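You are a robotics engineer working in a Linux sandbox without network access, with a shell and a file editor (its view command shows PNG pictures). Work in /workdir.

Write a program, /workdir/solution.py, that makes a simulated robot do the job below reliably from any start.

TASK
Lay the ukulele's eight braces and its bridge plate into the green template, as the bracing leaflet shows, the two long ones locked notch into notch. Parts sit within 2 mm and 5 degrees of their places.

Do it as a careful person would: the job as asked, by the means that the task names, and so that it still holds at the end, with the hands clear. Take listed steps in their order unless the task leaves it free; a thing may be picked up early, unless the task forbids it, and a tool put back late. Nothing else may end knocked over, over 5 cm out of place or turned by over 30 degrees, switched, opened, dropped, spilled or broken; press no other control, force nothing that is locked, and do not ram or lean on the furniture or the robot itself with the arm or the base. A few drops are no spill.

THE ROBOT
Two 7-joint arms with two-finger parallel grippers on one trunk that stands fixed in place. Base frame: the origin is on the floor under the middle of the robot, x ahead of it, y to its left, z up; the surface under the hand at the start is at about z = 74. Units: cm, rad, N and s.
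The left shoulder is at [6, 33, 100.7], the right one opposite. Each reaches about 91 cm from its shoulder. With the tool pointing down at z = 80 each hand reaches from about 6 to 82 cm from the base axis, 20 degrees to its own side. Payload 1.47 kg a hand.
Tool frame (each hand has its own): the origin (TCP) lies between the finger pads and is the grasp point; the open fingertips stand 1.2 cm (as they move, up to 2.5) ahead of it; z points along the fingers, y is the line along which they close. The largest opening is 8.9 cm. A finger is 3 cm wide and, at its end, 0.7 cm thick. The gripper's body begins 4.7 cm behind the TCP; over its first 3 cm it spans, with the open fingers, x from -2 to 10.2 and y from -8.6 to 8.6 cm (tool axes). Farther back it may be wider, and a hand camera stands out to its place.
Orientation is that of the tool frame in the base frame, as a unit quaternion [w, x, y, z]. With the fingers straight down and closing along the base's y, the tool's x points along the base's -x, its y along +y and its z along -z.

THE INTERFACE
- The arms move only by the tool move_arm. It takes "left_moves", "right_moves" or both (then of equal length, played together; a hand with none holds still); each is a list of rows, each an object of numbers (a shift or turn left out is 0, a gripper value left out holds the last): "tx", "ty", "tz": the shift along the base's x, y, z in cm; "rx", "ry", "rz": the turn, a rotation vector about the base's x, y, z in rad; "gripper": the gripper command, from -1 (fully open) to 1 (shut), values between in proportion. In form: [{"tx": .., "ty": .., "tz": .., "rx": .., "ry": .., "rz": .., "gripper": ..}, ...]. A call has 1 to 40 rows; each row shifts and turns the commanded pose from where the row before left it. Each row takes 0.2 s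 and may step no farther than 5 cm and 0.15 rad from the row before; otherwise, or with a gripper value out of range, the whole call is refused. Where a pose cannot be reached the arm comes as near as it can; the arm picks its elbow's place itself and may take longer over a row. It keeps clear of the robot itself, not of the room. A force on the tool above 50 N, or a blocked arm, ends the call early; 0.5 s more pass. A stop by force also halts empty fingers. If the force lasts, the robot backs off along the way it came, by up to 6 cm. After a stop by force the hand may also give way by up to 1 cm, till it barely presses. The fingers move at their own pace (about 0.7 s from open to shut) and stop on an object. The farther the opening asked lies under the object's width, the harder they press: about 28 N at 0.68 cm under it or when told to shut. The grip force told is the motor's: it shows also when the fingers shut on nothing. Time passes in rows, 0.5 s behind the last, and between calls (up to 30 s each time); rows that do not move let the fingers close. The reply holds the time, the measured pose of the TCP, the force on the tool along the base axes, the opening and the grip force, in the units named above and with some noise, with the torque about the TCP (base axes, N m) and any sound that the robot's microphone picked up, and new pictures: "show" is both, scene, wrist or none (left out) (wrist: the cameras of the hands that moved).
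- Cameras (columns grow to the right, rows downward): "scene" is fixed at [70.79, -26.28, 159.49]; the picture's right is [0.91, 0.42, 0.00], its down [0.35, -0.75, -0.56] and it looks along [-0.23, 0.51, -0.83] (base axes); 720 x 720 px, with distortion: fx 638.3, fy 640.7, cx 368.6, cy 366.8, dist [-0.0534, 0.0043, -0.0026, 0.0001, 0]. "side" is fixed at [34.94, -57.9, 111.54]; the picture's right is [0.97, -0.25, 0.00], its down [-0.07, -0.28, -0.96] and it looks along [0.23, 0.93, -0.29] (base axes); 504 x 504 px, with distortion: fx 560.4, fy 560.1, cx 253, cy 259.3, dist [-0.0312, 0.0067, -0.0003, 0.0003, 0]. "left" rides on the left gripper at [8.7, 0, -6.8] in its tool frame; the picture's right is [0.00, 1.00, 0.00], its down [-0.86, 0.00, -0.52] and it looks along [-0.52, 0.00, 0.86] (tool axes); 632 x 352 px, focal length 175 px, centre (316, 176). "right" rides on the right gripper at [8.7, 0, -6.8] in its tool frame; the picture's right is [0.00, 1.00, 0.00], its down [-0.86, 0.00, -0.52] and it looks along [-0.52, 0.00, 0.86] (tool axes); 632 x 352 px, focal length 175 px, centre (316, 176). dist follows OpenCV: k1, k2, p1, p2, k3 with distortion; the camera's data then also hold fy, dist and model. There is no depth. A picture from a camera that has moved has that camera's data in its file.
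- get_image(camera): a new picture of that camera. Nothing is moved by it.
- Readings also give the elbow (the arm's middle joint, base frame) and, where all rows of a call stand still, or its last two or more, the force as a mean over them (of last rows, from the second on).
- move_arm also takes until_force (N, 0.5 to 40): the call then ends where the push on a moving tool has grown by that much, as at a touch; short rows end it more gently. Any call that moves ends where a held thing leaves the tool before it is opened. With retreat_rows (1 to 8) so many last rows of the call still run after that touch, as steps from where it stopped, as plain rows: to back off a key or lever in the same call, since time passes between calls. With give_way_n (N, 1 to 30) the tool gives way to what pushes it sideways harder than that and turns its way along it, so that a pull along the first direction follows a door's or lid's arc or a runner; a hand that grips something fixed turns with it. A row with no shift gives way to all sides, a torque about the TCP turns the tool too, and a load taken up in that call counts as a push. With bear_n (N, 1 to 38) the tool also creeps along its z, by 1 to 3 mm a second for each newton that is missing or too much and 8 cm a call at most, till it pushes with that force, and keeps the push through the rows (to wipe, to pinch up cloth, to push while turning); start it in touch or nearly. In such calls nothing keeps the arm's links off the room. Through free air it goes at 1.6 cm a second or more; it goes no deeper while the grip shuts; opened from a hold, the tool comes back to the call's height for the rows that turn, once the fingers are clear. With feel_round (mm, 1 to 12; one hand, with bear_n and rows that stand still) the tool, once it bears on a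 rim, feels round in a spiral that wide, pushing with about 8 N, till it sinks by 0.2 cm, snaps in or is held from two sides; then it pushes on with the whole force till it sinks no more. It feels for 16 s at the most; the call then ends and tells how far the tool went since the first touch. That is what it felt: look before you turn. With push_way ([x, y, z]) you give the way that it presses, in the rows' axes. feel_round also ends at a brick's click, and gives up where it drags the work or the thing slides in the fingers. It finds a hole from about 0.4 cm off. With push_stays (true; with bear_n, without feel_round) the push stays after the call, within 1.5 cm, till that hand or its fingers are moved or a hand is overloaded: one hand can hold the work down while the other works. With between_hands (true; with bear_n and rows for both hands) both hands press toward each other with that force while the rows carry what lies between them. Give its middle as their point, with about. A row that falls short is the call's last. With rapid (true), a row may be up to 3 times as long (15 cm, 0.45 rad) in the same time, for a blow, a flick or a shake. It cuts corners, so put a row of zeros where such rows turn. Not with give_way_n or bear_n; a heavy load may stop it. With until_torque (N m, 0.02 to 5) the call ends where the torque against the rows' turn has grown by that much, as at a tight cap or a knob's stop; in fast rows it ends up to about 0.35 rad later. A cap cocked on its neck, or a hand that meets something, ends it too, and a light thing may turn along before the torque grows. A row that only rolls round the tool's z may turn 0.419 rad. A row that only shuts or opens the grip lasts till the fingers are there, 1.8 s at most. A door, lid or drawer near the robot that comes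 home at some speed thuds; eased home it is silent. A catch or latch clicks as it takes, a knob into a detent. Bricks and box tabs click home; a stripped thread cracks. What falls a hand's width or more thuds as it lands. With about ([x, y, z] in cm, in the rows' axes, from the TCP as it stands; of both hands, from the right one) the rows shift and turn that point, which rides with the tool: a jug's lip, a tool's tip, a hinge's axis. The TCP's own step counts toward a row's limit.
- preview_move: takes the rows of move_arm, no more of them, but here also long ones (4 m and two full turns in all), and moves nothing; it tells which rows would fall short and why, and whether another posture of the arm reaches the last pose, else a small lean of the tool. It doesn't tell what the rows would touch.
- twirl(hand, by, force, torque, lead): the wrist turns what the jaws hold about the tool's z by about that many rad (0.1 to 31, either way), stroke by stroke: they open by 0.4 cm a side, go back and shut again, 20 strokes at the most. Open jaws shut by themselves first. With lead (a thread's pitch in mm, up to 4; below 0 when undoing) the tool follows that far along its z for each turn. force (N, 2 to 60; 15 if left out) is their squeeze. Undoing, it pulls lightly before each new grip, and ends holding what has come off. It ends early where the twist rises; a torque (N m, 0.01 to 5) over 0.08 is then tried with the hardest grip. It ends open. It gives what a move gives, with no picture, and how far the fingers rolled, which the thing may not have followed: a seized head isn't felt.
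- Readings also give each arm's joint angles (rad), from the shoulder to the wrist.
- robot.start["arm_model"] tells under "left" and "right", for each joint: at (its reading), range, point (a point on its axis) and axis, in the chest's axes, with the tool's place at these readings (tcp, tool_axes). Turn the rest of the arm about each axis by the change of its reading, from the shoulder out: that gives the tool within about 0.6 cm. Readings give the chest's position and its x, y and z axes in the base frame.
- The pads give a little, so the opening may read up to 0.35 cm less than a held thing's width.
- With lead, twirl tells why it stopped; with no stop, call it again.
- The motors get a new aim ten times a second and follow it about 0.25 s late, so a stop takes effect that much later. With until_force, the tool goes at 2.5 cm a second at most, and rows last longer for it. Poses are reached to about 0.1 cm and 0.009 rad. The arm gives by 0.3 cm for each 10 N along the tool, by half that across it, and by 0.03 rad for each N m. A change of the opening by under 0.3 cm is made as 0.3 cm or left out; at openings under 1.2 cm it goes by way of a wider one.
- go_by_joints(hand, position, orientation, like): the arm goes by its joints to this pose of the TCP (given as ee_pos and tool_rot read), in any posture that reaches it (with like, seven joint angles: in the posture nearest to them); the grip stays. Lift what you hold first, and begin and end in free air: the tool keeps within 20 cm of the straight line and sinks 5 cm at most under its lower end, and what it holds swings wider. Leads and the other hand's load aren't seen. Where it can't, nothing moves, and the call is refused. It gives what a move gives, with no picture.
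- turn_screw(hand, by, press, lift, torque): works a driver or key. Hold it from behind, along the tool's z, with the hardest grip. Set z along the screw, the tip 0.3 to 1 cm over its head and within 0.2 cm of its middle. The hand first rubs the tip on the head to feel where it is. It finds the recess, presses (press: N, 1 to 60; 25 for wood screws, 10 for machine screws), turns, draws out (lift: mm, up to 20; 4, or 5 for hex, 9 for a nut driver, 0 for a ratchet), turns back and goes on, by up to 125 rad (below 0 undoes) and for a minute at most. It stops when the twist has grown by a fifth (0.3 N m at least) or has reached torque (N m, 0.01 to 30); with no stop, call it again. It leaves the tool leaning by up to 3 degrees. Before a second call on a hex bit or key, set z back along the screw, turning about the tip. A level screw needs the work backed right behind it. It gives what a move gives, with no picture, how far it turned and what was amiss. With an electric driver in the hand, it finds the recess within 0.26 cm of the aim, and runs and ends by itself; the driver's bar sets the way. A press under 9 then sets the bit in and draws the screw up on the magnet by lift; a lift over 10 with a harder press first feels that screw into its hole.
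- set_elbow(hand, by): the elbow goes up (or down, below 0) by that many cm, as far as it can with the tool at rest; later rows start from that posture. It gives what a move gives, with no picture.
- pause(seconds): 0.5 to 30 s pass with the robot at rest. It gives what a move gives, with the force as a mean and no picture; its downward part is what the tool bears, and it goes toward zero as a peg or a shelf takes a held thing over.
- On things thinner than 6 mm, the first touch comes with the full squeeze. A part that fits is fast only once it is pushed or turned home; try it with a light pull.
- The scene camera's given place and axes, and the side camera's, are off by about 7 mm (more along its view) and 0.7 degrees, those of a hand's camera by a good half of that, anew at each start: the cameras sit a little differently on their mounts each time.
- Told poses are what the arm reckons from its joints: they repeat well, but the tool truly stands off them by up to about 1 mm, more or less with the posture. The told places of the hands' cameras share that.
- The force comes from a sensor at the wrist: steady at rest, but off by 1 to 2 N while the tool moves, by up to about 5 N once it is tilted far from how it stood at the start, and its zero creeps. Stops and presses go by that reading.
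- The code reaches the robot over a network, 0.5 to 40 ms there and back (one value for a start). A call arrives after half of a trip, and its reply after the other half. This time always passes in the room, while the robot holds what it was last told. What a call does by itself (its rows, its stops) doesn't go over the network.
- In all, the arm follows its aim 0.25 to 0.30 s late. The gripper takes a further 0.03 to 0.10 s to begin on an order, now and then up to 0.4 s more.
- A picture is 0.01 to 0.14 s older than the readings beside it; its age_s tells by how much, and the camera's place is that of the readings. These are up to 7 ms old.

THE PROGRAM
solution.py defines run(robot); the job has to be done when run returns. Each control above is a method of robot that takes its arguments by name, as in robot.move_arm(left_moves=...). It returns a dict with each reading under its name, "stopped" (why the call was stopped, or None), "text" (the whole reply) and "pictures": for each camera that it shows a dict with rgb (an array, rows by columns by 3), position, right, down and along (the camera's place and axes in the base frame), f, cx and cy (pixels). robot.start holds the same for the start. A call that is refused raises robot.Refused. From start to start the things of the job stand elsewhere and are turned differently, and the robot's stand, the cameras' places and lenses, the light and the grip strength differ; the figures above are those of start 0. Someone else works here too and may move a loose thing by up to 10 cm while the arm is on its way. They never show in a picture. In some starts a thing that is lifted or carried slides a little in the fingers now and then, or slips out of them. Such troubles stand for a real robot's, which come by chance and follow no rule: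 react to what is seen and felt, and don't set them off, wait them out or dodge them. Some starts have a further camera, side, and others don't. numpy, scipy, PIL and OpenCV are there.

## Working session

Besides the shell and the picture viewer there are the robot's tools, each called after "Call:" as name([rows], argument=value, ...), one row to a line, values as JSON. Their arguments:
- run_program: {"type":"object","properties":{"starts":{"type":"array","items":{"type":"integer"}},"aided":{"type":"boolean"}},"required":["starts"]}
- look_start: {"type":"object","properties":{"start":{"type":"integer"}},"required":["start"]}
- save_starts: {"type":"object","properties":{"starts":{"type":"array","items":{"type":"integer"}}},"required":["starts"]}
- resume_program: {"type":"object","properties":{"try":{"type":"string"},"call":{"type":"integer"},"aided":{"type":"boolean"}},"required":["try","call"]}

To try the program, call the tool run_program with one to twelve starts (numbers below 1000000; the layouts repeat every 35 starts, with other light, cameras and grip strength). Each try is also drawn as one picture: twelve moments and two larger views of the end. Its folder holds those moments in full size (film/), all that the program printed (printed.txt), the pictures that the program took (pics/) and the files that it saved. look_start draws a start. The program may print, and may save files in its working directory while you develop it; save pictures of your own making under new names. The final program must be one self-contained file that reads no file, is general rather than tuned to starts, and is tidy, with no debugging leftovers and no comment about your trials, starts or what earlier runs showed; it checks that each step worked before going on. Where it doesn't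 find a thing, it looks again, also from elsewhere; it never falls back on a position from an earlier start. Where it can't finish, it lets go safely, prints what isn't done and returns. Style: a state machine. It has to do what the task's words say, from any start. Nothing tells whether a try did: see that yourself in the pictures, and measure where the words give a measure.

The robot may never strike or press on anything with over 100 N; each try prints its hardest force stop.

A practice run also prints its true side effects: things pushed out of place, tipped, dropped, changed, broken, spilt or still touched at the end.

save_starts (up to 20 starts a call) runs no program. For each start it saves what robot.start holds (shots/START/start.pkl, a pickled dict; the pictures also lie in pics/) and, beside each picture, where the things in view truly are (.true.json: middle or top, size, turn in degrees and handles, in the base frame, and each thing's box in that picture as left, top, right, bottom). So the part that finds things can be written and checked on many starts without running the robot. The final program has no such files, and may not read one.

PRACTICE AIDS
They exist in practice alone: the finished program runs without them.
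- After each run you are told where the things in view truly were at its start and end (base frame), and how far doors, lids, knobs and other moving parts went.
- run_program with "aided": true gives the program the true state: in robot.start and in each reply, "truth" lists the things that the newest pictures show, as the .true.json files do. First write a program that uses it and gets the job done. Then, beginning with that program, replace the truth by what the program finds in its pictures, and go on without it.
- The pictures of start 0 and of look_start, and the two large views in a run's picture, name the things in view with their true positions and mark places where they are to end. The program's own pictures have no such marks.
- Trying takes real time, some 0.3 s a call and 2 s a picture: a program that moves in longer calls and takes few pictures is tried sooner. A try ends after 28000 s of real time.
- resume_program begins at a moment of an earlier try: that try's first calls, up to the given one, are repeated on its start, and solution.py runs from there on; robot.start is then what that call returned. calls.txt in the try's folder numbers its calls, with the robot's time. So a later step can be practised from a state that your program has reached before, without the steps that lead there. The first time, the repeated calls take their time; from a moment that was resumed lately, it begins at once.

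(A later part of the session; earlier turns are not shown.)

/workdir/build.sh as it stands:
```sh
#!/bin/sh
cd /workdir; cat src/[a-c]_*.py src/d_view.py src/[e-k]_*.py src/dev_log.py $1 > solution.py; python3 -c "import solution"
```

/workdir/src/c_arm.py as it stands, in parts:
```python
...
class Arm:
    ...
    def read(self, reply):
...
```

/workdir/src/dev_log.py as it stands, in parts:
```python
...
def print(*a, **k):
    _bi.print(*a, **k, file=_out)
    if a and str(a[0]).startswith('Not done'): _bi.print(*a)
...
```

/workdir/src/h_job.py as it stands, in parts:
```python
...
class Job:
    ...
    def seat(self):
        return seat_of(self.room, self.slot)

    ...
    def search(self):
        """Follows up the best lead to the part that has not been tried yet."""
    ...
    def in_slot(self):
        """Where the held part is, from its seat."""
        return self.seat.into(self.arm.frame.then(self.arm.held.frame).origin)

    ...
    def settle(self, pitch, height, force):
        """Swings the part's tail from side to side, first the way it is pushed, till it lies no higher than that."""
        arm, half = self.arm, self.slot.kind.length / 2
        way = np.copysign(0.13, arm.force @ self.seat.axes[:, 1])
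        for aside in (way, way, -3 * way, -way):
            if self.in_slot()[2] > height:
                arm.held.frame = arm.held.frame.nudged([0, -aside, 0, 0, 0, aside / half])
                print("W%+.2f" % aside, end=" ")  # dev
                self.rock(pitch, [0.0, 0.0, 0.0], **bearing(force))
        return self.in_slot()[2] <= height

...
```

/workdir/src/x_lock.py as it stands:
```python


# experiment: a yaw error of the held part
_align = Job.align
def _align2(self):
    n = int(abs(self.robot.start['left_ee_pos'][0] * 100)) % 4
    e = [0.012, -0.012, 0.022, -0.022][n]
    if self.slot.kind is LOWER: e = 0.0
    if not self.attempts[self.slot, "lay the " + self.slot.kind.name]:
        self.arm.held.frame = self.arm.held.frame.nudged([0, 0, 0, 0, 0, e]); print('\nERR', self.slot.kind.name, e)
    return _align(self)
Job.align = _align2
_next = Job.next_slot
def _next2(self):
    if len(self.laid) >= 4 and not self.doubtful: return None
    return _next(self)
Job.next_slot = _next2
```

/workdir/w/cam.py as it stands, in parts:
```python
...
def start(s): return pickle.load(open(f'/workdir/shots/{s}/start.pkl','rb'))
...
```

Call:
run_program(starts=[23,52,46,59,57,60,62,55], aided=true)

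```text
start 23: the program ran to its end; ended at 260 s after 133 calls; force stops 0; side effects: none; picture: runs/030_start23/film.png
truly, at the start (base frame, cm): lower cross brace middle [60.3, 60.9, 74.7], turned -2.0 degrees; upper cross brace middle [60.7, 55.4, 74.7], turned -2.0 degrees; transverse bar middle [56.9, 49.9, 74.8], turned 1.0 degrees; neck brace middle [52.2, 46.4, 74.4], turned 2.0 degrees; long tone bar middle [52.4, -3.4, 74.6], turned -84.0 degrees; short tone bar middle [58.7, -5.6, 74.6], turned 124.0 degrees; finger brace middle [59.5, 3.4, 74.5], turned -32.0 degrees; finger brace middle [55.0, -14.7, 74.5], turned -157.0 degrees; bridge plate middle [70.2, -2.1, 75.0], turned -8.0 degrees; white plug middle [52.0, -18.4, 74.5], turned 90.0 degrees; white plug middle [52.0, -22.6, 74.5], turned 90.0 degrees; plate rest middle [70.2, -2.1, 74.4], turned -98.0 degrees; white lead middle [62.0, -20.5, 74.2]; yellow plug middle [48.9, -32.0, 74.5], turned 0.0 degrees; yellow plug middle [53.1, -32.0, 74.5], turned 0.0 degrees
truly, at the end (base frame, cm): lower cross brace middle [63.4, 24.3, 76.6], turned -45.0 degrees; upper cross brace middle [60.5, 24.2, 76.6], turned -135.0 degrees; transverse bar middle [62.1, 36.7, 76.6], turned 0.0 degrees; neck brace middle [62.1, 39.4, 76.2], turned 0.0 degrees; long tone bar middle [52.4, -3.4, 74.6], turned -84.0 degrees; short tone bar middle [58.7, -5.6, 74.6], turned 124.0 degrees; finger brace middle [59.5, 3.4, 74.5], turned -32.0 degrees; finger brace middle [55.0, -14.7, 74.5], turned -157.0 degrees; bridge plate middle [70.2, -2.1, 75.0], turned -8.0 degrees; yellow lead middle [51.0, -41.0, 74.2]; yellow plug middle [48.9, -32.0, 74.5], turned 0.0 degrees; yellow plug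 middle [53.1, -32.0, 74.5], turned 0.0 degrees; white plug middle [52.0, -22.6, 74.5], turned 90.0 degrees; bracing leaflet middle [87.1, 33.7, 87.3], turned -87.0 degrees; white plug middle [52.0, -18.4, 74.5], turned 90.0 degrees; white lead middle [62.0, -20.5, 74.2]

start 52: the program ran to its end; ended at 265 s after 136 calls; force stops 0; side effects: none; picture: runs/030_start52/film.png
truly, at the start (base frame, cm): lower cross brace middle [58.8, 61.3, 74.7], turned 2.0 degrees; upper cross brace middle [53.0, 54.5, 74.7], turned 3.0 degrees; transverse bar middle [60.9, 51.4, 74.8], turned 0.0 degrees; neck brace middle [40.3, 41.2, 74.4], turned 179.0 degrees; long tone bar middle [38.3, 3.0, 74.6], turned -163.0 degrees; short tone bar middle [75.3, -6.6, 74.6], turned 82.0 degrees; finger brace middle [38.5, -4.8, 74.5], turned 33.0 degrees; finger brace middle [58.7, -13.1, 74.5], turned -105.0 degrees; bridge plate middle [62.1, -2.9, 75.0], turned 5.0 degrees; plate rest middle [62.1, -2.9, 74.4], turned -85.0 degrees; white plug middle [52.0, -18.4, 74.5], turned 90.0 degrees; white plug middle [52.0, -22.6, 74.5], turned 90.0 degrees; white lead middle [62.0, -20.5, 74.2]
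truly, at the end (base frame, cm): lower cross brace middle [63.3, 24.3, 76.6], turned -45.0 degrees; upper cross brace middle [60.5, 24.2, 76.6], turned -135.0 degrees; transverse bar middle [62.1, 36.7, 76.6], turned 0.0 degrees; neck brace middle [62.1, 39.4, 76.2], turned 180.0 degrees; long tone bar middle [38.3, 3.0, 74.6], turned -163.0 degrees; short tone bar middle [75.3, -6.6, 74.6], turned 82.0 degrees; finger brace middle [38.5, -4.8, 74.5], turned 33.0 degrees; finger brace middle [58.7, -13.1, 74.5], turned -105.0 degrees; bridge plate middle [62.1, -2.9, 75.0], turned 5.0 degrees; yellow lead middle [51.0, -41.0, 74.2]; yellow plug middle [48.9, -32.0, 74.5], turned 0.0 degrees; yellow plug middle [53.1, -32.0, 74.5], turned 0.0 degrees; white plug middle [52.0, -22.6, 74.5], turned 90.0 degrees; white plug middle [52.0, -18.4, 74.5], turned 90.0 degrees; bracing leaflet middle [87.1, 25.8, 87.3], turned -89.0 degrees; white lead middle [62.0, -20.5, 74.2]

start 46: the program ran to its end; ended at 265 s after 131 calls; force stops 0; side effects: none; picture: runs/030_start46/film.png
truly, at the start (base frame, cm): lower cross brace middle [67.1, 62.8, 74.7], turned 0.0 degrees; upper cross brace middle [62.3, 59.2, 74.7], turned -4.0 degrees; transverse bar middle [53.8, 55.1, 74.8], turned 3.0 degrees; neck brace middle [60.6, 65.9, 74.4], turned -174.0 degrees; long tone bar middle [55.4, 7.7, 74.6], turned 16.0 degrees; short tone bar middle [41.9, 3.3, 74.6], turned -131.0 degrees; finger brace middle [56.3, -6.9, 74.5], turned 134.0 degrees; finger brace middle [44.8, 28.8, 74.5], turned 161.0 degrees; bridge plate middle [69.0, 2.7, 75.0], turned 28.0 degrees; white plug middle [52.0, -13.4, 74.5], turned 90.0 degrees; white plug middle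 [52.0, -17.6, 74.5], turned 90.0 degrees; plate rest middle [69.0, 2.7, 74.4], turned -62.0 degrees; white lead middle [62.0, -15.5, 74.2]; yellow plug middle [48.9, -27.0, 74.5], turned 0.0 degrees; yellow plug middle [53.1, -27.0, 74.5], turned 0.0 degrees
truly, at the end (base frame, cm): lower cross brace middle [63.4, 29.2, 76.6], turned -45.0 degrees; upper cross brace middle [60.6, 29.2, 76.6], turned -135.0 degrees; transverse bar middle [62.1, 41.7, 76.6], turned 0.0 degrees; neck brace middle [62.1, 44.4, 76.2], turned 180.0 degrees; long tone bar middle [55.4, 7.7, 74.6], turned 16.0 degrees; short tone bar middle [41.9, 3.3, 74.6], turned -131.0 degrees; finger brace middle [56.3, -6.9, 74.5], turned 134.0 degrees; finger brace middle [44.8, 28.8, 74.5], turned 161.0 degrees; bridge plate middle [69.0, 2.7, 75.0], turned 28.0 degrees; yellow lead middle [51.0, -36.0, 74.2]; yellow plug middle [48.9, -27.0, 74.5], turned 0.0 degrees; yellow plug middle [53.1, -27.0, 74.5], turned 0.0 degrees; white plug middle [52.0, -17.6, 74.5], turned 90.0 degrees; bracing leaflet middle [85.6, 21.5, 87.3], turned -90.0 degrees; white plug middle [52.0, -13.4, 74.5], turned 90.0 degrees; white lead middle [62.0, -15.5, 74.2]

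start 59: the program ran to its end; ended at 457 s after 228 calls; force stops 0; side effects: none; picture: runs/030_start59/film.png
truly, at the start (base frame, cm): lower cross brace middle [46.6, 59.3, 74.7], turned -6.0 degrees; upper cross brace middle [56.8, 53.7, 74.7], turned 3.0 degrees; transverse bar middle [67.2, 50.4, 74.8], turned 1.0 degrees; neck brace middle [67.3, 46.0, 74.4], turned 4.0 degrees; long tone bar middle [39.7, 4.8, 74.6], turned -91.0 degrees; short tone bar middle [44.8, 5.3, 74.6], turned -72.0 degrees; finger brace middle [66.8, -9.7, 74.5], turned -123.0 degrees; finger brace middle [56.3, 0.0, 74.5], turned 26.0 degrees; bridge plate middle [66.0, -0.5, 75.0], turned 24.0 degrees; white plug middle [52.0, -18.4, 74.5], turned 90.0 degrees; white plug middle [52.0, -22.6, 74.5], turned 90.0 degrees; plate rest middle [66.0, -0.5, 74.4], turned -66.0 degrees; white lead middle [62.0, -20.4, 74.2]; yellow plug middle [48.9, -31.9, 74.5], turned 0.0 degrees
truly, at the end (base frame, cm): lower cross brace middle [63.4, 24.2, 76.6], turned -45.0 degrees; upper cross brace middle [60.6, 24.2, 76.6], turned -135.0 degrees; transverse bar middle [62.1, 36.7, 76.6], turned 0.0 degrees; neck brace middle [62.0, 39.5, 76.2], turned 0.0 degrees; long tone bar middle [39.7, 4.8, 74.6], turned -91.0 degrees; short tone bar middle [44.8, 5.3, 74.6], turned -72.0 degrees; finger brace middle [66.8, -9.7, 74.5], turned -123.0 degrees; finger brace middle [56.3, 0.0, 74.5], turned 26.0 degrees; bridge plate middle [66.0, -0.5, 75.0], turned 24.0 degrees; yellow lead middle [51.1, -41.0, 74.2]; yellow plug middle [48.9, -31.9, 74.5], turned 0.0 degrees; yellow plug middle [53.1, -31.9, 74.5], turned 0.0 degrees; white plug middle [52.0,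 -22.6, 74.5], turned 90.0 degrees; white plug middle [52.0, -18.4, 74.5], turned 90.0 degrees; bracing leaflet middle [85.8, 23.1, 87.3], turned -90.0 degrees; white lead middle [62.0, -20.4, 74.2]

start 57: the program ran to its end; ended at 238 s after 123 calls; force stops 0; side effects: none; picture: runs/030_start57/film.png
truly, at the start (base frame, cm): lower cross brace middle [50.5, 58.2, 74.7], turned -175.0 degrees; upper cross brace middle [60.1, 54.2, 74.7], turned 1.0 degrees; transverse bar middle [76.7, 50.7, 74.8], turned 1.0 degrees; neck brace middle [60.5, 49.6, 74.4], turned -165.0 degrees; long tone bar middle [57.6, 2.0, 74.6], turned 11.0 degrees; short tone bar middle [79.2, -3.5, 74.6], turned 117.0 degrees; finger brace middle [41.8, 7.1, 74.5], turned 179.0 degrees; finger brace middle [52.6, -7.7, 74.5], turned 133.0 degrees; bridge plate middle [63.7, -7.4, 75.0], turned -9.0 degrees; plate rest middle [63.7, -7.4, 74.4], turned -99.0 degrees; white plug middle [52.0, -18.4, 74.5], turned 90.0 degrees; white plug middle [52.0, -22.6, 74.5], turned 90.0 degrees; white lead middle [62.0, -20.5, 74.2]
truly, at the end (base frame, cm): lower cross brace middle [63.4, 24.2, 76.6], turned -45.0 degrees; upper cross brace middle [60.6, 24.2, 76.6], turned -135.0 degrees; transverse bar middle [62.0, 36.7, 76.6], turned 0.0 degrees; neck brace middle [62.1, 39.4, 76.2], turned -180.0 degrees; long tone bar middle [57.6, 2.0, 74.6], turned 11.0 degrees; short tone bar middle [79.2, -3.5, 74.6], turned 117.0 degrees; finger brace middle [41.8, 7.1, 74.5], turned 179.0 degrees; finger brace middle [52.6, -7.7, 74.5], turned 133.0 degrees; bridge plate middle [63.7, -7.4, 75.0], turned -9.0 degrees; yellow lead middle [51.0, -41.0, 74.2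]; yellow plug middle [48.9, -32.0, 74.5], turned 0.0 degrees; yellow plug middle [53.1, -32.0, 74.5], turned 0.0 degrees; white plug middle [52.0, -22.6, 74.5], turned 90.0 degrees; white plug middle [52.0, -18.4, 74.5], turned 90.0 degrees; bracing leaflet middle [88.4, 24.5, 87.3], turned -90.0 degrees; white lead middle [62.0, -20.5, 74.2]

start 60: the program ran to its end; ended at 244 s after 135 calls; force stops 0; side effects: none; picture: runs/030_start60/film.png
truly, at the start (base frame, cm): lower cross brace middle [63.2, 52.2, 74.7], turned 1.0 degrees; upper cross brace middle [56.2, 55.3, 74.7], turned 3.0 degrees; transverse bar middle [57.4, 49.5, 74.8], turned -179.0 degrees; neck brace middle [52.8, 46.0, 74.4], turned -179.0 degrees; long tone bar middle [35.8, 10.1, 74.6], turned 153.0 degrees; short tone bar middle [53.7, -1.3, 74.6], turned 4.0 degrees; finger brace middle [56.4, -10.9, 74.5], turned -8.0 degrees; finger brace middle [39.9, 24.4, 74.5], turned -51.0 degrees; bridge plate middle [65.2, -4.9, 75.0], turned -7.0 degrees; white plug middle [52.0, -18.4, 74.5], turned 90.0 degrees; white plug middle [52.0, -22.6, 74.5], turned 90.0 degrees; plate rest middle [65.2, -4.9, 74.4], turned -97.0 degrees; white lead middle [62.0, -20.4, 74.2]; yellow plug middle [48.9, -31.9, 74.5], turned 0.0 degrees
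truly, at the end (base frame, cm): lower cross brace middle [63.4, 24.3, 76.6], turned -45.0 degrees; upper cross brace middle [60.5, 24.2, 76.6], turned -135.0 degrees; transverse bar middle [62.0, 36.8, 76.6], turned -180.0 degrees; neck brace middle [62.1, 39.4, 76.2], turned -180.0 degrees; long tone bar middle [35.8, 10.1, 74.6], turned 153.0 degrees; short tone bar middle [53.7, -1.3, 74.6], turned 4.0 degrees; finger brace middle [56.4, -10.9, 74.5], turned -8.0 degrees; finger brace middle [39.9, 24.4, 74.5], turned -51.0 degrees; bridge plate middle [65.2, -4.9, 75.0], turned -7.0 degrees; yellow lead middle [51.1, -41.0, 74.2]; yellow plug middle [48.9, -31.9, 74.5], turned 0.0 degrees; yellow plug middle [53.1, -31.9, 74.5], turned 0.0 degrees; white plug middle [52.0, -22.6, 74.5], turned 90.0 degrees; bracing leaflet middle [86.1, 30.0, 87.3], turned -88.0 degrees; white plug middle [52.0, -18.4, 74.5], turned 90.0 degrees; white lead middle [62.0, -20.4, 74.2]

start 62: the program ran to its end; ended at 325 s after 169 calls; force stops 0; side effects: none; picture: runs/030_start62/film.png
truly, at the start (base frame, cm): lower cross brace middle [57.8, 64.8, 74.7], turned 11.0 degrees; upper cross brace middle [57.0, 60.1, 74.7], turned -1.0 degrees; transverse bar middle [64.9, 55.4, 74.8], turned -7.0 degrees; neck brace middle [48.4, 52.5, 74.4], turned -30.0 degrees; long tone bar middle [57.9, -4.2, 74.6], turned -109.0 degrees; short tone bar middle [50.2, 6.7, 74.6], turned 17.0 degrees; finger brace middle [41.3, 29.2, 74.5], turned -83.0 degrees; finger brace middle [81.8, 3.6, 74.5], turned 87.0 degrees; bridge plate middle [67.2, -1.7, 75.0], turned 18.0 degrees; white plug middle [52.0, -13.4, 74.5], turned 90.0 degrees; white plug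 middle [52.0, -17.6, 74.5], turned 90.0 degrees; plate rest middle [67.2, -1.7, 74.4], turned -72.0 degrees; white lead middle [62.0, -15.4, 74.2]; yellow plug middle [48.9, -26.9, 74.5], turned 0.0 degrees
truly, at the end (base frame, cm): lower cross brace middle [63.4, 29.3, 76.6], turned -45.0 degrees; upper cross brace middle [60.5, 29.2, 76.6], turned -135.0 degrees; transverse bar middle [62.0, 41.8, 76.6], turned 0.0 degrees; neck brace middle [62.1, 44.4, 76.2], turned 0.0 degrees; long tone bar middle [57.9, -4.2, 74.6], turned -109.0 degrees; short tone bar middle [50.2, 6.7, 74.6], turned 17.0 degrees; finger brace middle [41.3, 29.2, 74.5], turned -83.0 degrees; finger brace middle [81.8, 3.6, 74.5], turned 87.0 degrees; bridge plate middle [67.2, -1.7, 75.0], turned 18.0 degrees; yellow lead middle [51.1, -36.0, 74.2]; yellow plug middle [48.9, -26.9, 74.5], turned 0.0 degrees; yellow plug middle [53.1, -26.9, 74.5], turned 0.0 degrees; bracing leaflet middle [87.4, 36.8, 87.3], turned -90.0 degrees; white plug middle [52.0, -17.6, 74.5], turned 90.0 degrees; white plug middle [52.0, -13.4, 74.5], turned 90.0 degrees; white lead middle [62.0, -15.4, 74.2]

start 55: the program ran to its end; ended at 247 s after 130 calls; force stops 0; side effects: none; picture: runs/030_start55/film.png
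truly, at the start (base frame, cm): lower cross brace middle [58.9, 58.2, 74.7], turned -4.0 degrees; upper cross brace middle [59.9, 54.3, 74.7], turned -3.0 degrees; transverse bar middle [58.3, 51.4, 74.8], turned 0.0 degrees; neck brace middle [54.5, 45.4, 74.4], turned -12.0 degrees; long tone bar middle [45.3, 24.2, 74.6], turned 106.0 degrees; short tone bar middle [82.9, -4.6, 74.6], turned -155.0 degrees; finger brace middle [55.5, -7.7, 74.5], turned -122.0 degrees; finger brace middle [64.9, 3.0, 74.5], turned 9.0 degrees; bridge plate middle [64.8, -7.9, 75.0], turned 34.0 degrees; white plug middle [52.0, -18.4, 74.5], turned 90.0 degrees; white plug middle [52.0, -22.6, 74.5], turned 90.0 degrees; plate rest middle [64.8, -7.9, 74.4], turned -56.0 degrees; white lead middle [62.0, -20.4, 74.2]; yellow plug middle [48.9, -31.9, 74.5], turned 0.0 degrees; yellow plug middle [53.1, -31.9, 74.5], turned 0.0 degrees
truly, at the end (base frame, cm): lower cross brace middle [63.4, 24.3, 76.6], turned -45.0 degrees; upper cross brace middle [60.5, 24.3, 76.6], turned -135.0 degrees; transverse bar middle [62.0, 36.8, 76.6], turned 0.0 degrees; neck brace middle [62.1, 39.4, 76.2], turned 0.0 degrees; long tone bar middle [45.3, 24.2, 74.6], turned 106.0 degrees; short tone bar middle [82.9, -4.6, 74.6], turned -155.0 degrees; finger brace middle [55.5, -7.7, 74.5], turned -122.0 degrees; finger brace middle [64.9, 3.0, 74.5], turned 9.0 degrees; bridge plate middle [64.8, -7.9, 75.0], turned 34.0 degrees; yellow lead middle [51.1, -41.0, 74.2]; yellow plug middle [48.9, -31.9, 74.5], turned 0.0 degrees; yellow plug middle [53.1, -31.9, 74.5], turned 0.0 degrees; white plug middle [52.0, -22.6, 74.5], turned 90.0 degrees; white plug middle [52.0, -18.4, 74.5],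 turned 90.0 degrees; bracing leaflet middle [86.7, 22.9, 87.3], turned -90.0 degrees; white lead middle [62.0, -20.4, 74.2]
```

```bash
cd /workdir && cat > w/t12.py <<'E'
import re,glob,sys,numpy as np
for d in sorted(d for p in sys.argv[1:] for d in glob.glob('/workdir/runs/'+p)):
    t=open(d+'/dev.txt').read(); print('==',d[-11:]); e=''
    for l in t.split('\n'):
        if l.startswith('ERR'): e=l.split()[1][:5]+' '+l.split()[-1]; continue
        if l.startswith('>'): print('   ',l[:28]) if re.search('withdraw|dropped|missed',l) else 0
        m=re.search(r'A [-\d. ]+F[-\d,]+ \| .*',l)
        if m and ('W' in m[0] or 'PRESS -0.0' not in m[0] and 'PRESS 0.0' not in m[0] or 'upper' in e):
            s=re.sub(r'([ABRD]) -?[\d.]+ (-?[\d.]+) (-?[\d.]+) F-?\d+,(-?\d+),-?\d+ \|',r'\1 \2 \3 f\4|',m[0]); print(e,s[s.find('D'):][:260])
E
python3 w/t12.py '030_*'
```

```text
== 030_start23
upper -0.012 D -0.11 1.73 f-1| R -0.14 0.86 f-0| R -0.10 0.32 f-0| R -0.04 -0.05 f-1| R -0.04 -0.05 f-3| PRESS -0.04
== 030_start46
upper -0.022 D -0.10 1.73 f-0| R -0.13 0.83 f-1| R -0.09 0.64 f-1| W-0.13 R -0.07 0.64 f-1| W-0.13 R -0.10 0.64 f-1| W+0.39 R -0.16 0.60 f-2| W+0.13 R -0.15 0.40 f-0| R -0.16 0.00 f-1| R -0.16 0.00 f-3| PRESS -0.03
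== 030_start52
upper -0.012 D -0.18 1.82 f1| R -0.11 1.20 f-1| R -0.11 0.44 f0| R -0.04 -0.05 f2| R -0.05 -0.05 f1| PRESS -0.02
== 030_start55
upper -0.012 D -0.06 1.81 f-0| R 0.04 1.07 f-1| R 0.03 0.45 f-1| R 0.06 -0.06 f2| R 0.06 -0.07 f-0| PRESS -0.05
== 030_start57
upper -0.012 D 0.01 1.77 f-0| R 0.02 0.90 f-2| R 0.02 0.25 f-0| R -0.00 -0.06 f-0| R 0.01 -0.06 f-3| PRESS -0.04
== 030_start59
upper -0.022 D -0.21 1.67 f-1| R -0.17 0.80 f-1| R -0.18 0.66 f-2| W-0.13 R -0.17 0.65 f-1| W-0.13 R -0.14 0.63 f-0| W+0.39 R -0.33 0.68 f-2| W+0.13 R -0.27 0.61 f-2| 
    > 75 withdraw upper cros 
upper -0.022 D -0.07 0.00 f0| R -0.02 -0.05 f-3| PRESS -0.05
upper -0.022 D 0.07 1.72 f-2| R 0.08 0.93 f-1| R 0.05 0.31 f-2| R 0.06 -0.02 f-4| R 0.06 -0.02 f-5| PRESS -0.05
== 030_start60
upper -0.022 D -0.23 1.56 f0| R -0.13 0.64 f1| R -0.16 0.65 f-1| W-0.13 R -0.16 0.66 f1| W-0.13 R -0.15 0.66 f1| W+0.39 R -0.23 0.67 f-1| W+0.13 R -0.23 0.43 f0| R -0.19 -0.01 f-2| R -0.18 -0.01 f-3| PRESS -0.03
== 030_start62
upper -0.022 D -0.33 1.63 f0| R -0.24 0.66 f0| R -0.22 0.55 f-0| W-0.13 R -0.14 0.55 f1| W-0.13 R -0.05 0.57 f3| W+0.39 R -0.39 0.56 f-1| W+0.13 R -0.42 0.58 f-1| 
    > 82 withdraw upper cros 
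upper -0.022 D -0.11 1.75 f-1| R -0.09 0.81 f-1| R -0.08 0.23 f-1| R -0.08 -0.06 f1| R -0.07 -0.06 f-1| PRESS -0.03
```

```bash
cd /workdir && python3 - <<'E'
p='src/h_job.py'; s=open(p).read()
s=s.replace('''"""Swings the part's tail from side to side, first the way it is pushed, till it lies no higher than that."""''','''"""Swings the part's tail from side to side, first toward the slot's middle, till it lies no higher than that."""''')
s=s.replace("way = np.copysign(0.13, arm.force @ self.seat.axes[:, 1])","way = -np.copysign(0.18, self.in_slot()[1])")
open(p,'w').write(s)
p='src/x_lock.py'; s=open(p).read()
s=s.replace("e = [0.012, -0.012, 0.022, -0.022][n]","e = -0.022 if abs(self.template.origin[1] - 30.7) < 1 or any(t['name'] == 'lower cross brace' and t['centre'][0] < 47 for t in self.robot.start['truth']) else 0.018").replace(">= 4",">= 2")
open(p,'w').write(s)
E
./build.sh src/x_lock.py
```

```text
(no output)
```

Call:
run_program(starts=[52,59,62,55,57,63], aided=true)

```text
start 52: the program ran to its end; ended at 199 s after 96 calls; force stops 0; side effects: none; picture: runs/031_start52/film.png
truly, at the start (base frame, cm): lower cross brace middle [58.8, 61.3, 74.7], turned 2.0 degrees; upper cross brace middle [53.0, 54.5, 74.7], turned 3.0 degrees; transverse bar middle [60.9, 51.4, 74.8], turned 0.0 degrees; neck brace middle [40.3, 41.2, 74.4], turned 179.0 degrees; long tone bar middle [38.3, 3.0, 74.6], turned -163.0 degrees; short tone bar middle [75.3, -6.6, 74.6], turned 82.0 degrees; finger brace middle [38.5, -4.8, 74.5], turned 33.0 degrees; finger brace middle [58.7, -13.1, 74.5], turned -105.0 degrees; bridge plate middle [62.1, -2.9, 75.0], turned 5.0 degrees; plate rest middle [62.1, -2.9, 74.4], turned -85.0 degrees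; white plug middle [52.0, -18.4, 74.5], turned 90.0 degrees; white plug middle [52.0, -22.6, 74.5], turned 90.0 degrees; white lead middle [62.0, -20.5, 74.2]
truly, at the end (base frame, cm): lower cross brace middle [63.4, 24.2, 76.6], turned -45.0 degrees; upper cross brace middle [60.6, 24.2, 76.6], turned -135.0 degrees; transverse bar middle [60.9, 51.4, 74.8], turned 0.0 degrees; neck brace middle [40.3, 41.2, 74.4], turned 179.0 degrees; long tone bar middle [38.3, 3.0, 74.6], turned -163.0 degrees; short tone bar middle [75.3, -6.6, 74.6], turned 82.0 degrees; finger brace middle [38.5, -4.8, 74.5], turned 33.0 degrees; finger brace middle [58.7, -13.1, 74.5], turned -105.0 degrees; bridge plate middle [62.1, -2.9, 75.0], turned 5.0 degrees; yellow lead middle [51.0, -41.0, 74.2]; yellow plug middle [48.9, -32.0, 74.5], turned 0.0 degrees; yellow plug middle [53.1, -32.0, 74.5], turned 0.0 degrees; white plug middle [52.0, -22.6, 74.5], turned 90.0 degrees; white plug middle [52.0, -18.4, 74.5], turned 90.0 degrees; bracing leaflet middle [87.1, 25.8, 87.3], turned -89.0 degrees; white lead middle [62.0, -20.5, 74.2]

start 59: the program ran to its end; ended at 225 s after 112 calls; force stops 0; side effects: none; picture: runs/031_start59/film.png
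truly, at the start (base frame, cm): lower cross brace middle [46.6, 59.3, 74.7], turned -6.0 degrees; upper cross brace middle [56.8, 53.7, 74.7], turned 3.0 degrees; transverse bar middle [67.2, 50.4, 74.8], turned 1.0 degrees; neck brace middle [67.3, 46.0, 74.4], turned 4.0 degrees; long tone bar middle [39.7, 4.8, 74.6], turned -91.0 degrees; short tone bar middle [44.8, 5.3, 74.6], turned -72.0 degrees; finger brace middle [66.8, -9.7, 74.5], turned -123.0 degrees; finger brace middle [56.3, 0.0, 74.5], turned 26.0 degrees; bridge plate middle [66.0, -0.5, 75.0], turned 24.0 degrees; white plug middle [52.0, -18.4, 74.5], turned 90.0 degrees; white plug middle [52.0, -22.6, 74.5], turned 90.0 degrees; plate rest middle [66.0, -0.5, 74.4], turned -66.0 degrees; white lead middle [62.0, -20.4, 74.2]; yellow plug middle [48.9, -31.9, 74.5], turned 0.0 degrees
truly, at the end (base frame, cm): lower cross brace middle [63.4, 24.3, 76.6], turned -45.0 degrees; upper cross brace middle [60.6, 24.2, 76.6], turned -135.0 degrees; transverse bar middle [67.2, 50.4, 74.8], turned 1.0 degrees; neck brace middle [67.3, 46.0, 74.4], turned 4.0 degrees; long tone bar middle [39.7, 4.8, 74.6], turned -91.0 degrees; short tone bar middle [44.8, 5.3, 74.6], turned -72.0 degrees; finger brace middle [66.8, -9.7, 74.5], turned -123.0 degrees; finger brace middle [56.3, 0.0, 74.5], turned 26.0 degrees; bridge plate middle [66.0, -0.5, 75.0], turned 24.0 degrees; yellow lead middle [51.1, -41.0, 74.2]; yellow plug middle [48.9, -31.9, 74.5], turned 0.0 degrees; yellow plug middle [53.1, -31.9, 74.5], turned 0.0 degrees; white plug middle [52.0, -22.6, 74.5], turned 90.0 degrees; white plug middle [52.0, -18.4, 74.5], turned 90.0 degrees; bracing leaflet middle [85.8, 23.1, 87.3], turned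 -90.0 degrees; white lead middle [62.0, -20.4, 74.2]

start 62: the program ran to its end; ended at 540 s after 269 calls; force stops 0; side effects: none; picture: runs/031_start62/film.png
truly, at the start (base frame, cm): lower cross brace middle [57.8, 64.8, 74.7], turned 11.0 degrees; upper cross brace middle [57.0, 60.1, 74.7], turned -1.0 degrees; transverse bar middle [64.9, 55.4, 74.8], turned -7.0 degrees; neck brace middle [48.4, 52.5, 74.4], turned -30.0 degrees; long tone bar middle [57.9, -4.2, 74.6], turned -109.0 degrees; short tone bar middle [50.2, 6.7, 74.6], turned 17.0 degrees; finger brace middle [41.3, 29.2, 74.5], turned -83.0 degrees; finger brace middle [81.8, 3.6, 74.5], turned 87.0 degrees; bridge plate middle [67.2, -1.7, 75.0], turned 18.0 degrees; white plug middle [52.0, -13.4, 74.5], turned 90.0 degrees; white plug middle [52.0, -17.6, 74.5], turned 90.0 degrees; plate rest middle [67.2, -1.7, 74.4], turned -72.0 degrees; white lead middle [62.0, -15.4, 74.2]; yellow plug middle [48.9, -26.9, 74.5], turned 0.0 degrees
truly, at the end (base frame, cm): lower cross brace middle [63.4, 29.3, 76.6], turned -45.0 degrees; upper cross brace middle [60.5, 29.2, 76.6], turned -135.0 degrees; transverse bar middle [64.9, 55.4, 74.8], turned -7.0 degrees; neck brace middle [48.4, 52.5, 74.4], turned -30.0 degrees; long tone bar middle [57.9, -4.2, 74.6], turned -109.0 degrees; short tone bar middle [50.2, 6.7, 74.6], turned 17.0 degrees; finger brace middle [41.3, 29.2, 74.5], turned -83.0 degrees; finger brace middle [81.8, 3.6, 74.5], turned 87.0 degrees; bridge plate middle [67.2, -1.7, 75.0], turned 18.0 degrees; yellow lead middle [51.1, -36.0, 74.2]; yellow plug middle [48.9, -26.9, 74.5], turned 0.0 degrees; yellow plug middle [53.1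, -26.9, 74.5], turned 0.0 degrees; bracing leaflet middle [87.4, 36.8, 87.3], turned -90.0 degrees; white plug middle [52.0, -17.6, 74.5], turned 90.0 degrees; white plug middle [52.0, -13.4, 74.5], turned 90.0 degrees; white lead middle [62.0, -15.4, 74.2]

start 55: the program ran to its end; ended at 240 s after 117 calls; force stops 0; side effects: none; picture: runs/031_start55/film.png
truly, at the start (base frame, cm): lower cross brace middle [58.9, 58.2, 74.7], turned -4.0 degrees; upper cross brace middle [59.9, 54.3, 74.7], turned -3.0 degrees; transverse bar middle [58.3, 51.4, 74.8], turned 0.0 degrees; neck brace middle [54.5, 45.4, 74.4], turned -12.0 degrees; long tone bar middle [45.3, 24.2, 74.6], turned 106.0 degrees; short tone bar middle [82.9, -4.6, 74.6], turned -155.0 degrees; finger brace middle [55.5, -7.7, 74.5], turned -122.0 degrees; finger brace middle [64.9, 3.0, 74.5], turned 9.0 degrees; bridge plate middle [64.8, -7.9, 75.0], turned 34.0 degrees; white plug middle [52.0, -18.4, 74.5], turned 90.0 degrees; white plug middle [52.0, -22.6, 74.5], turned 90.0 degrees; plate rest middle [64.8, -7.9, 74.4], turned -56.0 degrees; white lead middle [62.0, -20.4, 74.2]; yellow plug middle [48.9, -31.9, 74.5], turned 0.0 degrees; yellow plug middle [53.1, -31.9, 74.5], turned 0.0 degrees
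truly, at the end (base frame, cm): lower cross brace middle [63.4, 24.2, 76.6], turned -45.0 degrees; upper cross brace middle [60.6, 24.2, 76.6], turned -135.0 degrees; transverse bar middle [58.3, 51.4, 74.8], turned 0.0 degrees; neck brace middle [54.5, 45.4, 74.4], turned -12.0 degrees; long tone bar middle [45.3, 24.2, 74.6], turned 106.0 degrees; short tone bar middle [82.9, -4.6, 74.6], turned -155.0 degrees; finger brace middle [55.5, -7.7, 74.5], turned -122.0 degrees; finger brace middle [64.9, 3.0, 74.5], turned 9.0 degrees; bridge plate middle [64.8, -7.9, 75.0], turned 34.0 degrees; yellow lead middle [51.1, -41.0, 74.2]; yellow plug middle [48.9, -31.9, 74.5], turned 0.0 degrees; yellow plug middle [53.1, -31.9, 74.5], turned 0.0 degrees; white plug middle [52.0, -22.6, 74.5], turned 90.0 degrees; white plug middle [52.0, -18.4, 74.5], turned 90.0 degrees; bracing leaflet middle [86.7, 22.9, 87.3], turned -90.0 degrees; white lead middle [62.0, -20.4, 74.2]

start 57: the program ran to its end; ended at 177 s after 85 calls; force stops 0; side effects: none; picture: runs/031_start57/film.png
truly, at the start (base frame, cm): lower cross brace middle [50.5, 58.2, 74.7], turned -175.0 degrees; upper cross brace middle [60.1, 54.2, 74.7], turned 1.0 degrees; transverse bar middle [76.7, 50.7, 74.8], turned 1.0 degrees; neck brace middle [60.5, 49.6, 74.4], turned -165.0 degrees; long tone bar middle [57.6, 2.0, 74.6], turned 11.0 degrees; short tone bar middle [79.2, -3.5, 74.6], turned 117.0 degrees; finger brace middle [41.8, 7.1, 74.5], turned 179.0 degrees; finger brace middle [52.6, -7.7, 74.5], turned 133.0 degrees; bridge plate middle [63.7, -7.4, 75.0], turned -9.0 degrees; plate rest middle [63.7, -7.4, 74.4], turned -99.0 degrees; white plug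 middle [52.0, -18.4, 74.5], turned 90.0 degrees; white plug middle [52.0, -22.6, 74.5], turned 90.0 degrees; white lead middle [62.0, -20.5, 74.2]
truly, at the end (base frame, cm): lower cross brace middle [63.4, 24.2, 76.6], turned -45.0 degrees; upper cross brace middle [60.6, 24.2, 76.6], turned -135.0 degrees; transverse bar middle [76.7, 50.7, 74.8], turned 1.0 degrees; neck brace middle [60.5, 49.6, 74.4], turned -165.0 degrees; long tone bar middle [57.6, 2.0, 74.6], turned 11.0 degrees; short tone bar middle [79.2, -3.5, 74.6], turned 117.0 degrees; finger brace middle [41.8, 7.1, 74.5], turned 179.0 degrees; finger brace middle [52.6, -7.7, 74.5], turned 133.0 degrees; bridge plate middle [63.7, -7.4, 75.0], turned -9.0 degrees; yellow lead middle [51.0, -41.0, 74.2]; yellow plug middle [48.9, -32.0, 74.5], turned 0.0 degrees; yellow plug middle [53.1, -32.0, 74.5], turned 0.0 degrees; white plug middle [52.0, -22.6, 74.5], turned 90.0 degrees; white plug middle [52.0, -18.4, 74.5], turned 90.0 degrees; bracing leaflet middle [88.4, 24.5, 87.3], turned -90.0 degrees; white lead middle [62.0, -20.5, 74.2]

start 63: the program ran to its end; ended at 184 s after 93 calls; force stops 0; side effects: none; picture: runs/031_start63/film.png
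truly, at the start (base frame, cm): lower cross brace middle [61.5, 58.0, 74.7], turned 0.0 degrees; upper cross brace middle [68.2, 60.8, 74.7], turned 2.0 degrees; transverse bar middle [50.4, 52.4, 74.8], turned 169.0 degrees; neck brace middle [66.6, 49.1, 74.4], turned 14.0 degrees; long tone bar middle [53.9, -9.1, 74.6], turned -75.0 degrees; short tone bar middle [65.3, -12.9, 74.6], turned 172.0 degrees; finger brace middle [72.6, -9.2, 74.5], turned -102.0 degrees; finger brace middle [53.8, 1.0, 74.5], turned 13.0 degrees; bridge plate middle [68.5, 0.2, 75.0], turned -31.0 degrees; white plug middle [52.0, -18.4, 74.5], turned 90.0 degrees; white plug middle [52.0, -22.6, 74.5], turned 90.0 degrees; white lead middle [62.0, -20.5, 74.2]; yellow plug middle [48.9, -32.0, 74.5], turned 0.0 degrees; plate rest middle [68.5, 0.2, 74.4], turned -121.0 degrees; yellow plug middle [53.1, -32.0, 74.5], turned 0.0 degrees
truly, at the end (base frame, cm): lower cross brace middle [63.4, 24.2, 76.6], turned -45.0 degrees; upper cross brace middle [60.6, 24.2, 76.6], turned -135.0 degrees; transverse bar middle [50.4, 52.4, 74.8], turned 169.0 degrees; neck brace middle [66.6, 49.1, 74.4], turned 14.0 degrees; long tone bar middle [53.9, -9.1, 74.6], turned -75.0 degrees; short tone bar middle [65.3, -12.9, 74.6], turned 172.0 degrees; finger brace middle [72.6, -9.2, 74.5], turned -102.0 degrees; finger brace middle [53.8, 1.0, 74.5], turned 13.0 degrees; bridge plate middle [68.5, 0.2, 75.0], turned -31.0 degrees; yellow lead middle [51.0, -41.0, 74.2]; yellow plug middle [48.9, -32.0, 74.5], turned 0.0 degrees; yellow plug middle [53.1, -32.0, 74.5], turned 0.0 degrees; white plug middle [52.0, -22.6, 74.5], turned 90.0 degrees; white plug middle [52.0, -18.4, 74.5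], turned 90.0 degrees; bracing leaflet middle [86.3, 21.3, 87.3], turned -88.0 degrees; white lead middle [62.0, -20.5, 74.2]
```

```bash
cd /workdir && python3 w/t12.py '031_*'
```

```text
== 031_start52
upper 0.018 D 0.18 1.79 f0| R 0.16 0.85 f-1| R 0.08 0.46 f-2| R 0.02 0.07 f-4| R 0.02 -0.05 f-7| PRESS -0.03
== 031_start55
upper 0.018 D 0.29 1.89 f-1| R 0.31 1.18 f-1| R 0.32 0.64 f-0| W-0.18 R 0.34 0.59 f-0| W-0.18 R 0.31 0.59 f0| W+0.54 R -0.03 0.37 f-4| R -0.05 0.34 f-6| R -0.05 0.33 f-8| W+0.18 R -0.24 0.35 f-8| W+0.18 R -0.43 0.35 f-12| W-0.54 R 0.15 0.34 f-4| W-0.18 R 0.33 0.32 f-2| 
    > 79 withdraw upper cros 
upper 0.018 D 0.11 1.80 f-1| R 0.11 0.85 f-2| R 0.07 0.36 f-3| R 0.09 -0.02 f-3| R 0.09 -0.03 f-5| PRESS -0.03
== 031_start57
upper 0.018 D 0.28 1.80 f-0| R 0.22 0.81 f-1| R 0.17 0.52 f-5| W-0.18 R 0.27 0.43 f-2| R 0.25 -0.05 f-1| R 0.26 -0.05 f-3| PRESS -0.05
== 031_start59
upper -0.022 D -0.16 1.97 f-1| R -0.12 1.37 f-4| R 0.03 1.41 f-1| W-0.18 R 0.14 1.33 f2| W-0.18 R 0.30 1.33 f4| W+0.54 R -0.08 1.13 f-0| W+0.18 R -0.20 1.08 f-3| 
    > 74 withdraw upper cros 
upper -0.022 D 0.02 1.77 f-0| R 0.01 0.84 f-0| R 0.04 0.26 f-1| R 0.03 -0.04 f-1| R 0.04 -0.04 f-3| PRESS -0.03
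== 031_start62
    > 47 dropped lower cros 
    > 106 dropped lower cros 
    > 123 dropped lower cros 
upper -0.022 D -0.33 1.61 f-1| R -0.25 1.11 f-2| R -0.22 1.28 f-0| W+0.18 R -0.30 1.28 f-1| W+0.18 R -0.33 0.83 f-0| W-0.54 R -0.07 0.56 f2| W-0.18 R -0.04 0.58 f2| 
    > 227 withdraw upper cros 
upper -0.022 D -0.07 1.79 f0| R -0.10 0.89 f0| R -0.05 0.30 f-0| R -0.04 -0.03 f-0| R -0.03 -0.03 f-3| PRESS -0.00
== 031_start63
upper 0.018 D 0.07 1.71 f0| R 0.03 0.86 f-0| R -0.01 0.25 f-3| R -0.02 -0.06 f-3| R -0.02 -0.06 f-5| PRESS -0.05
```

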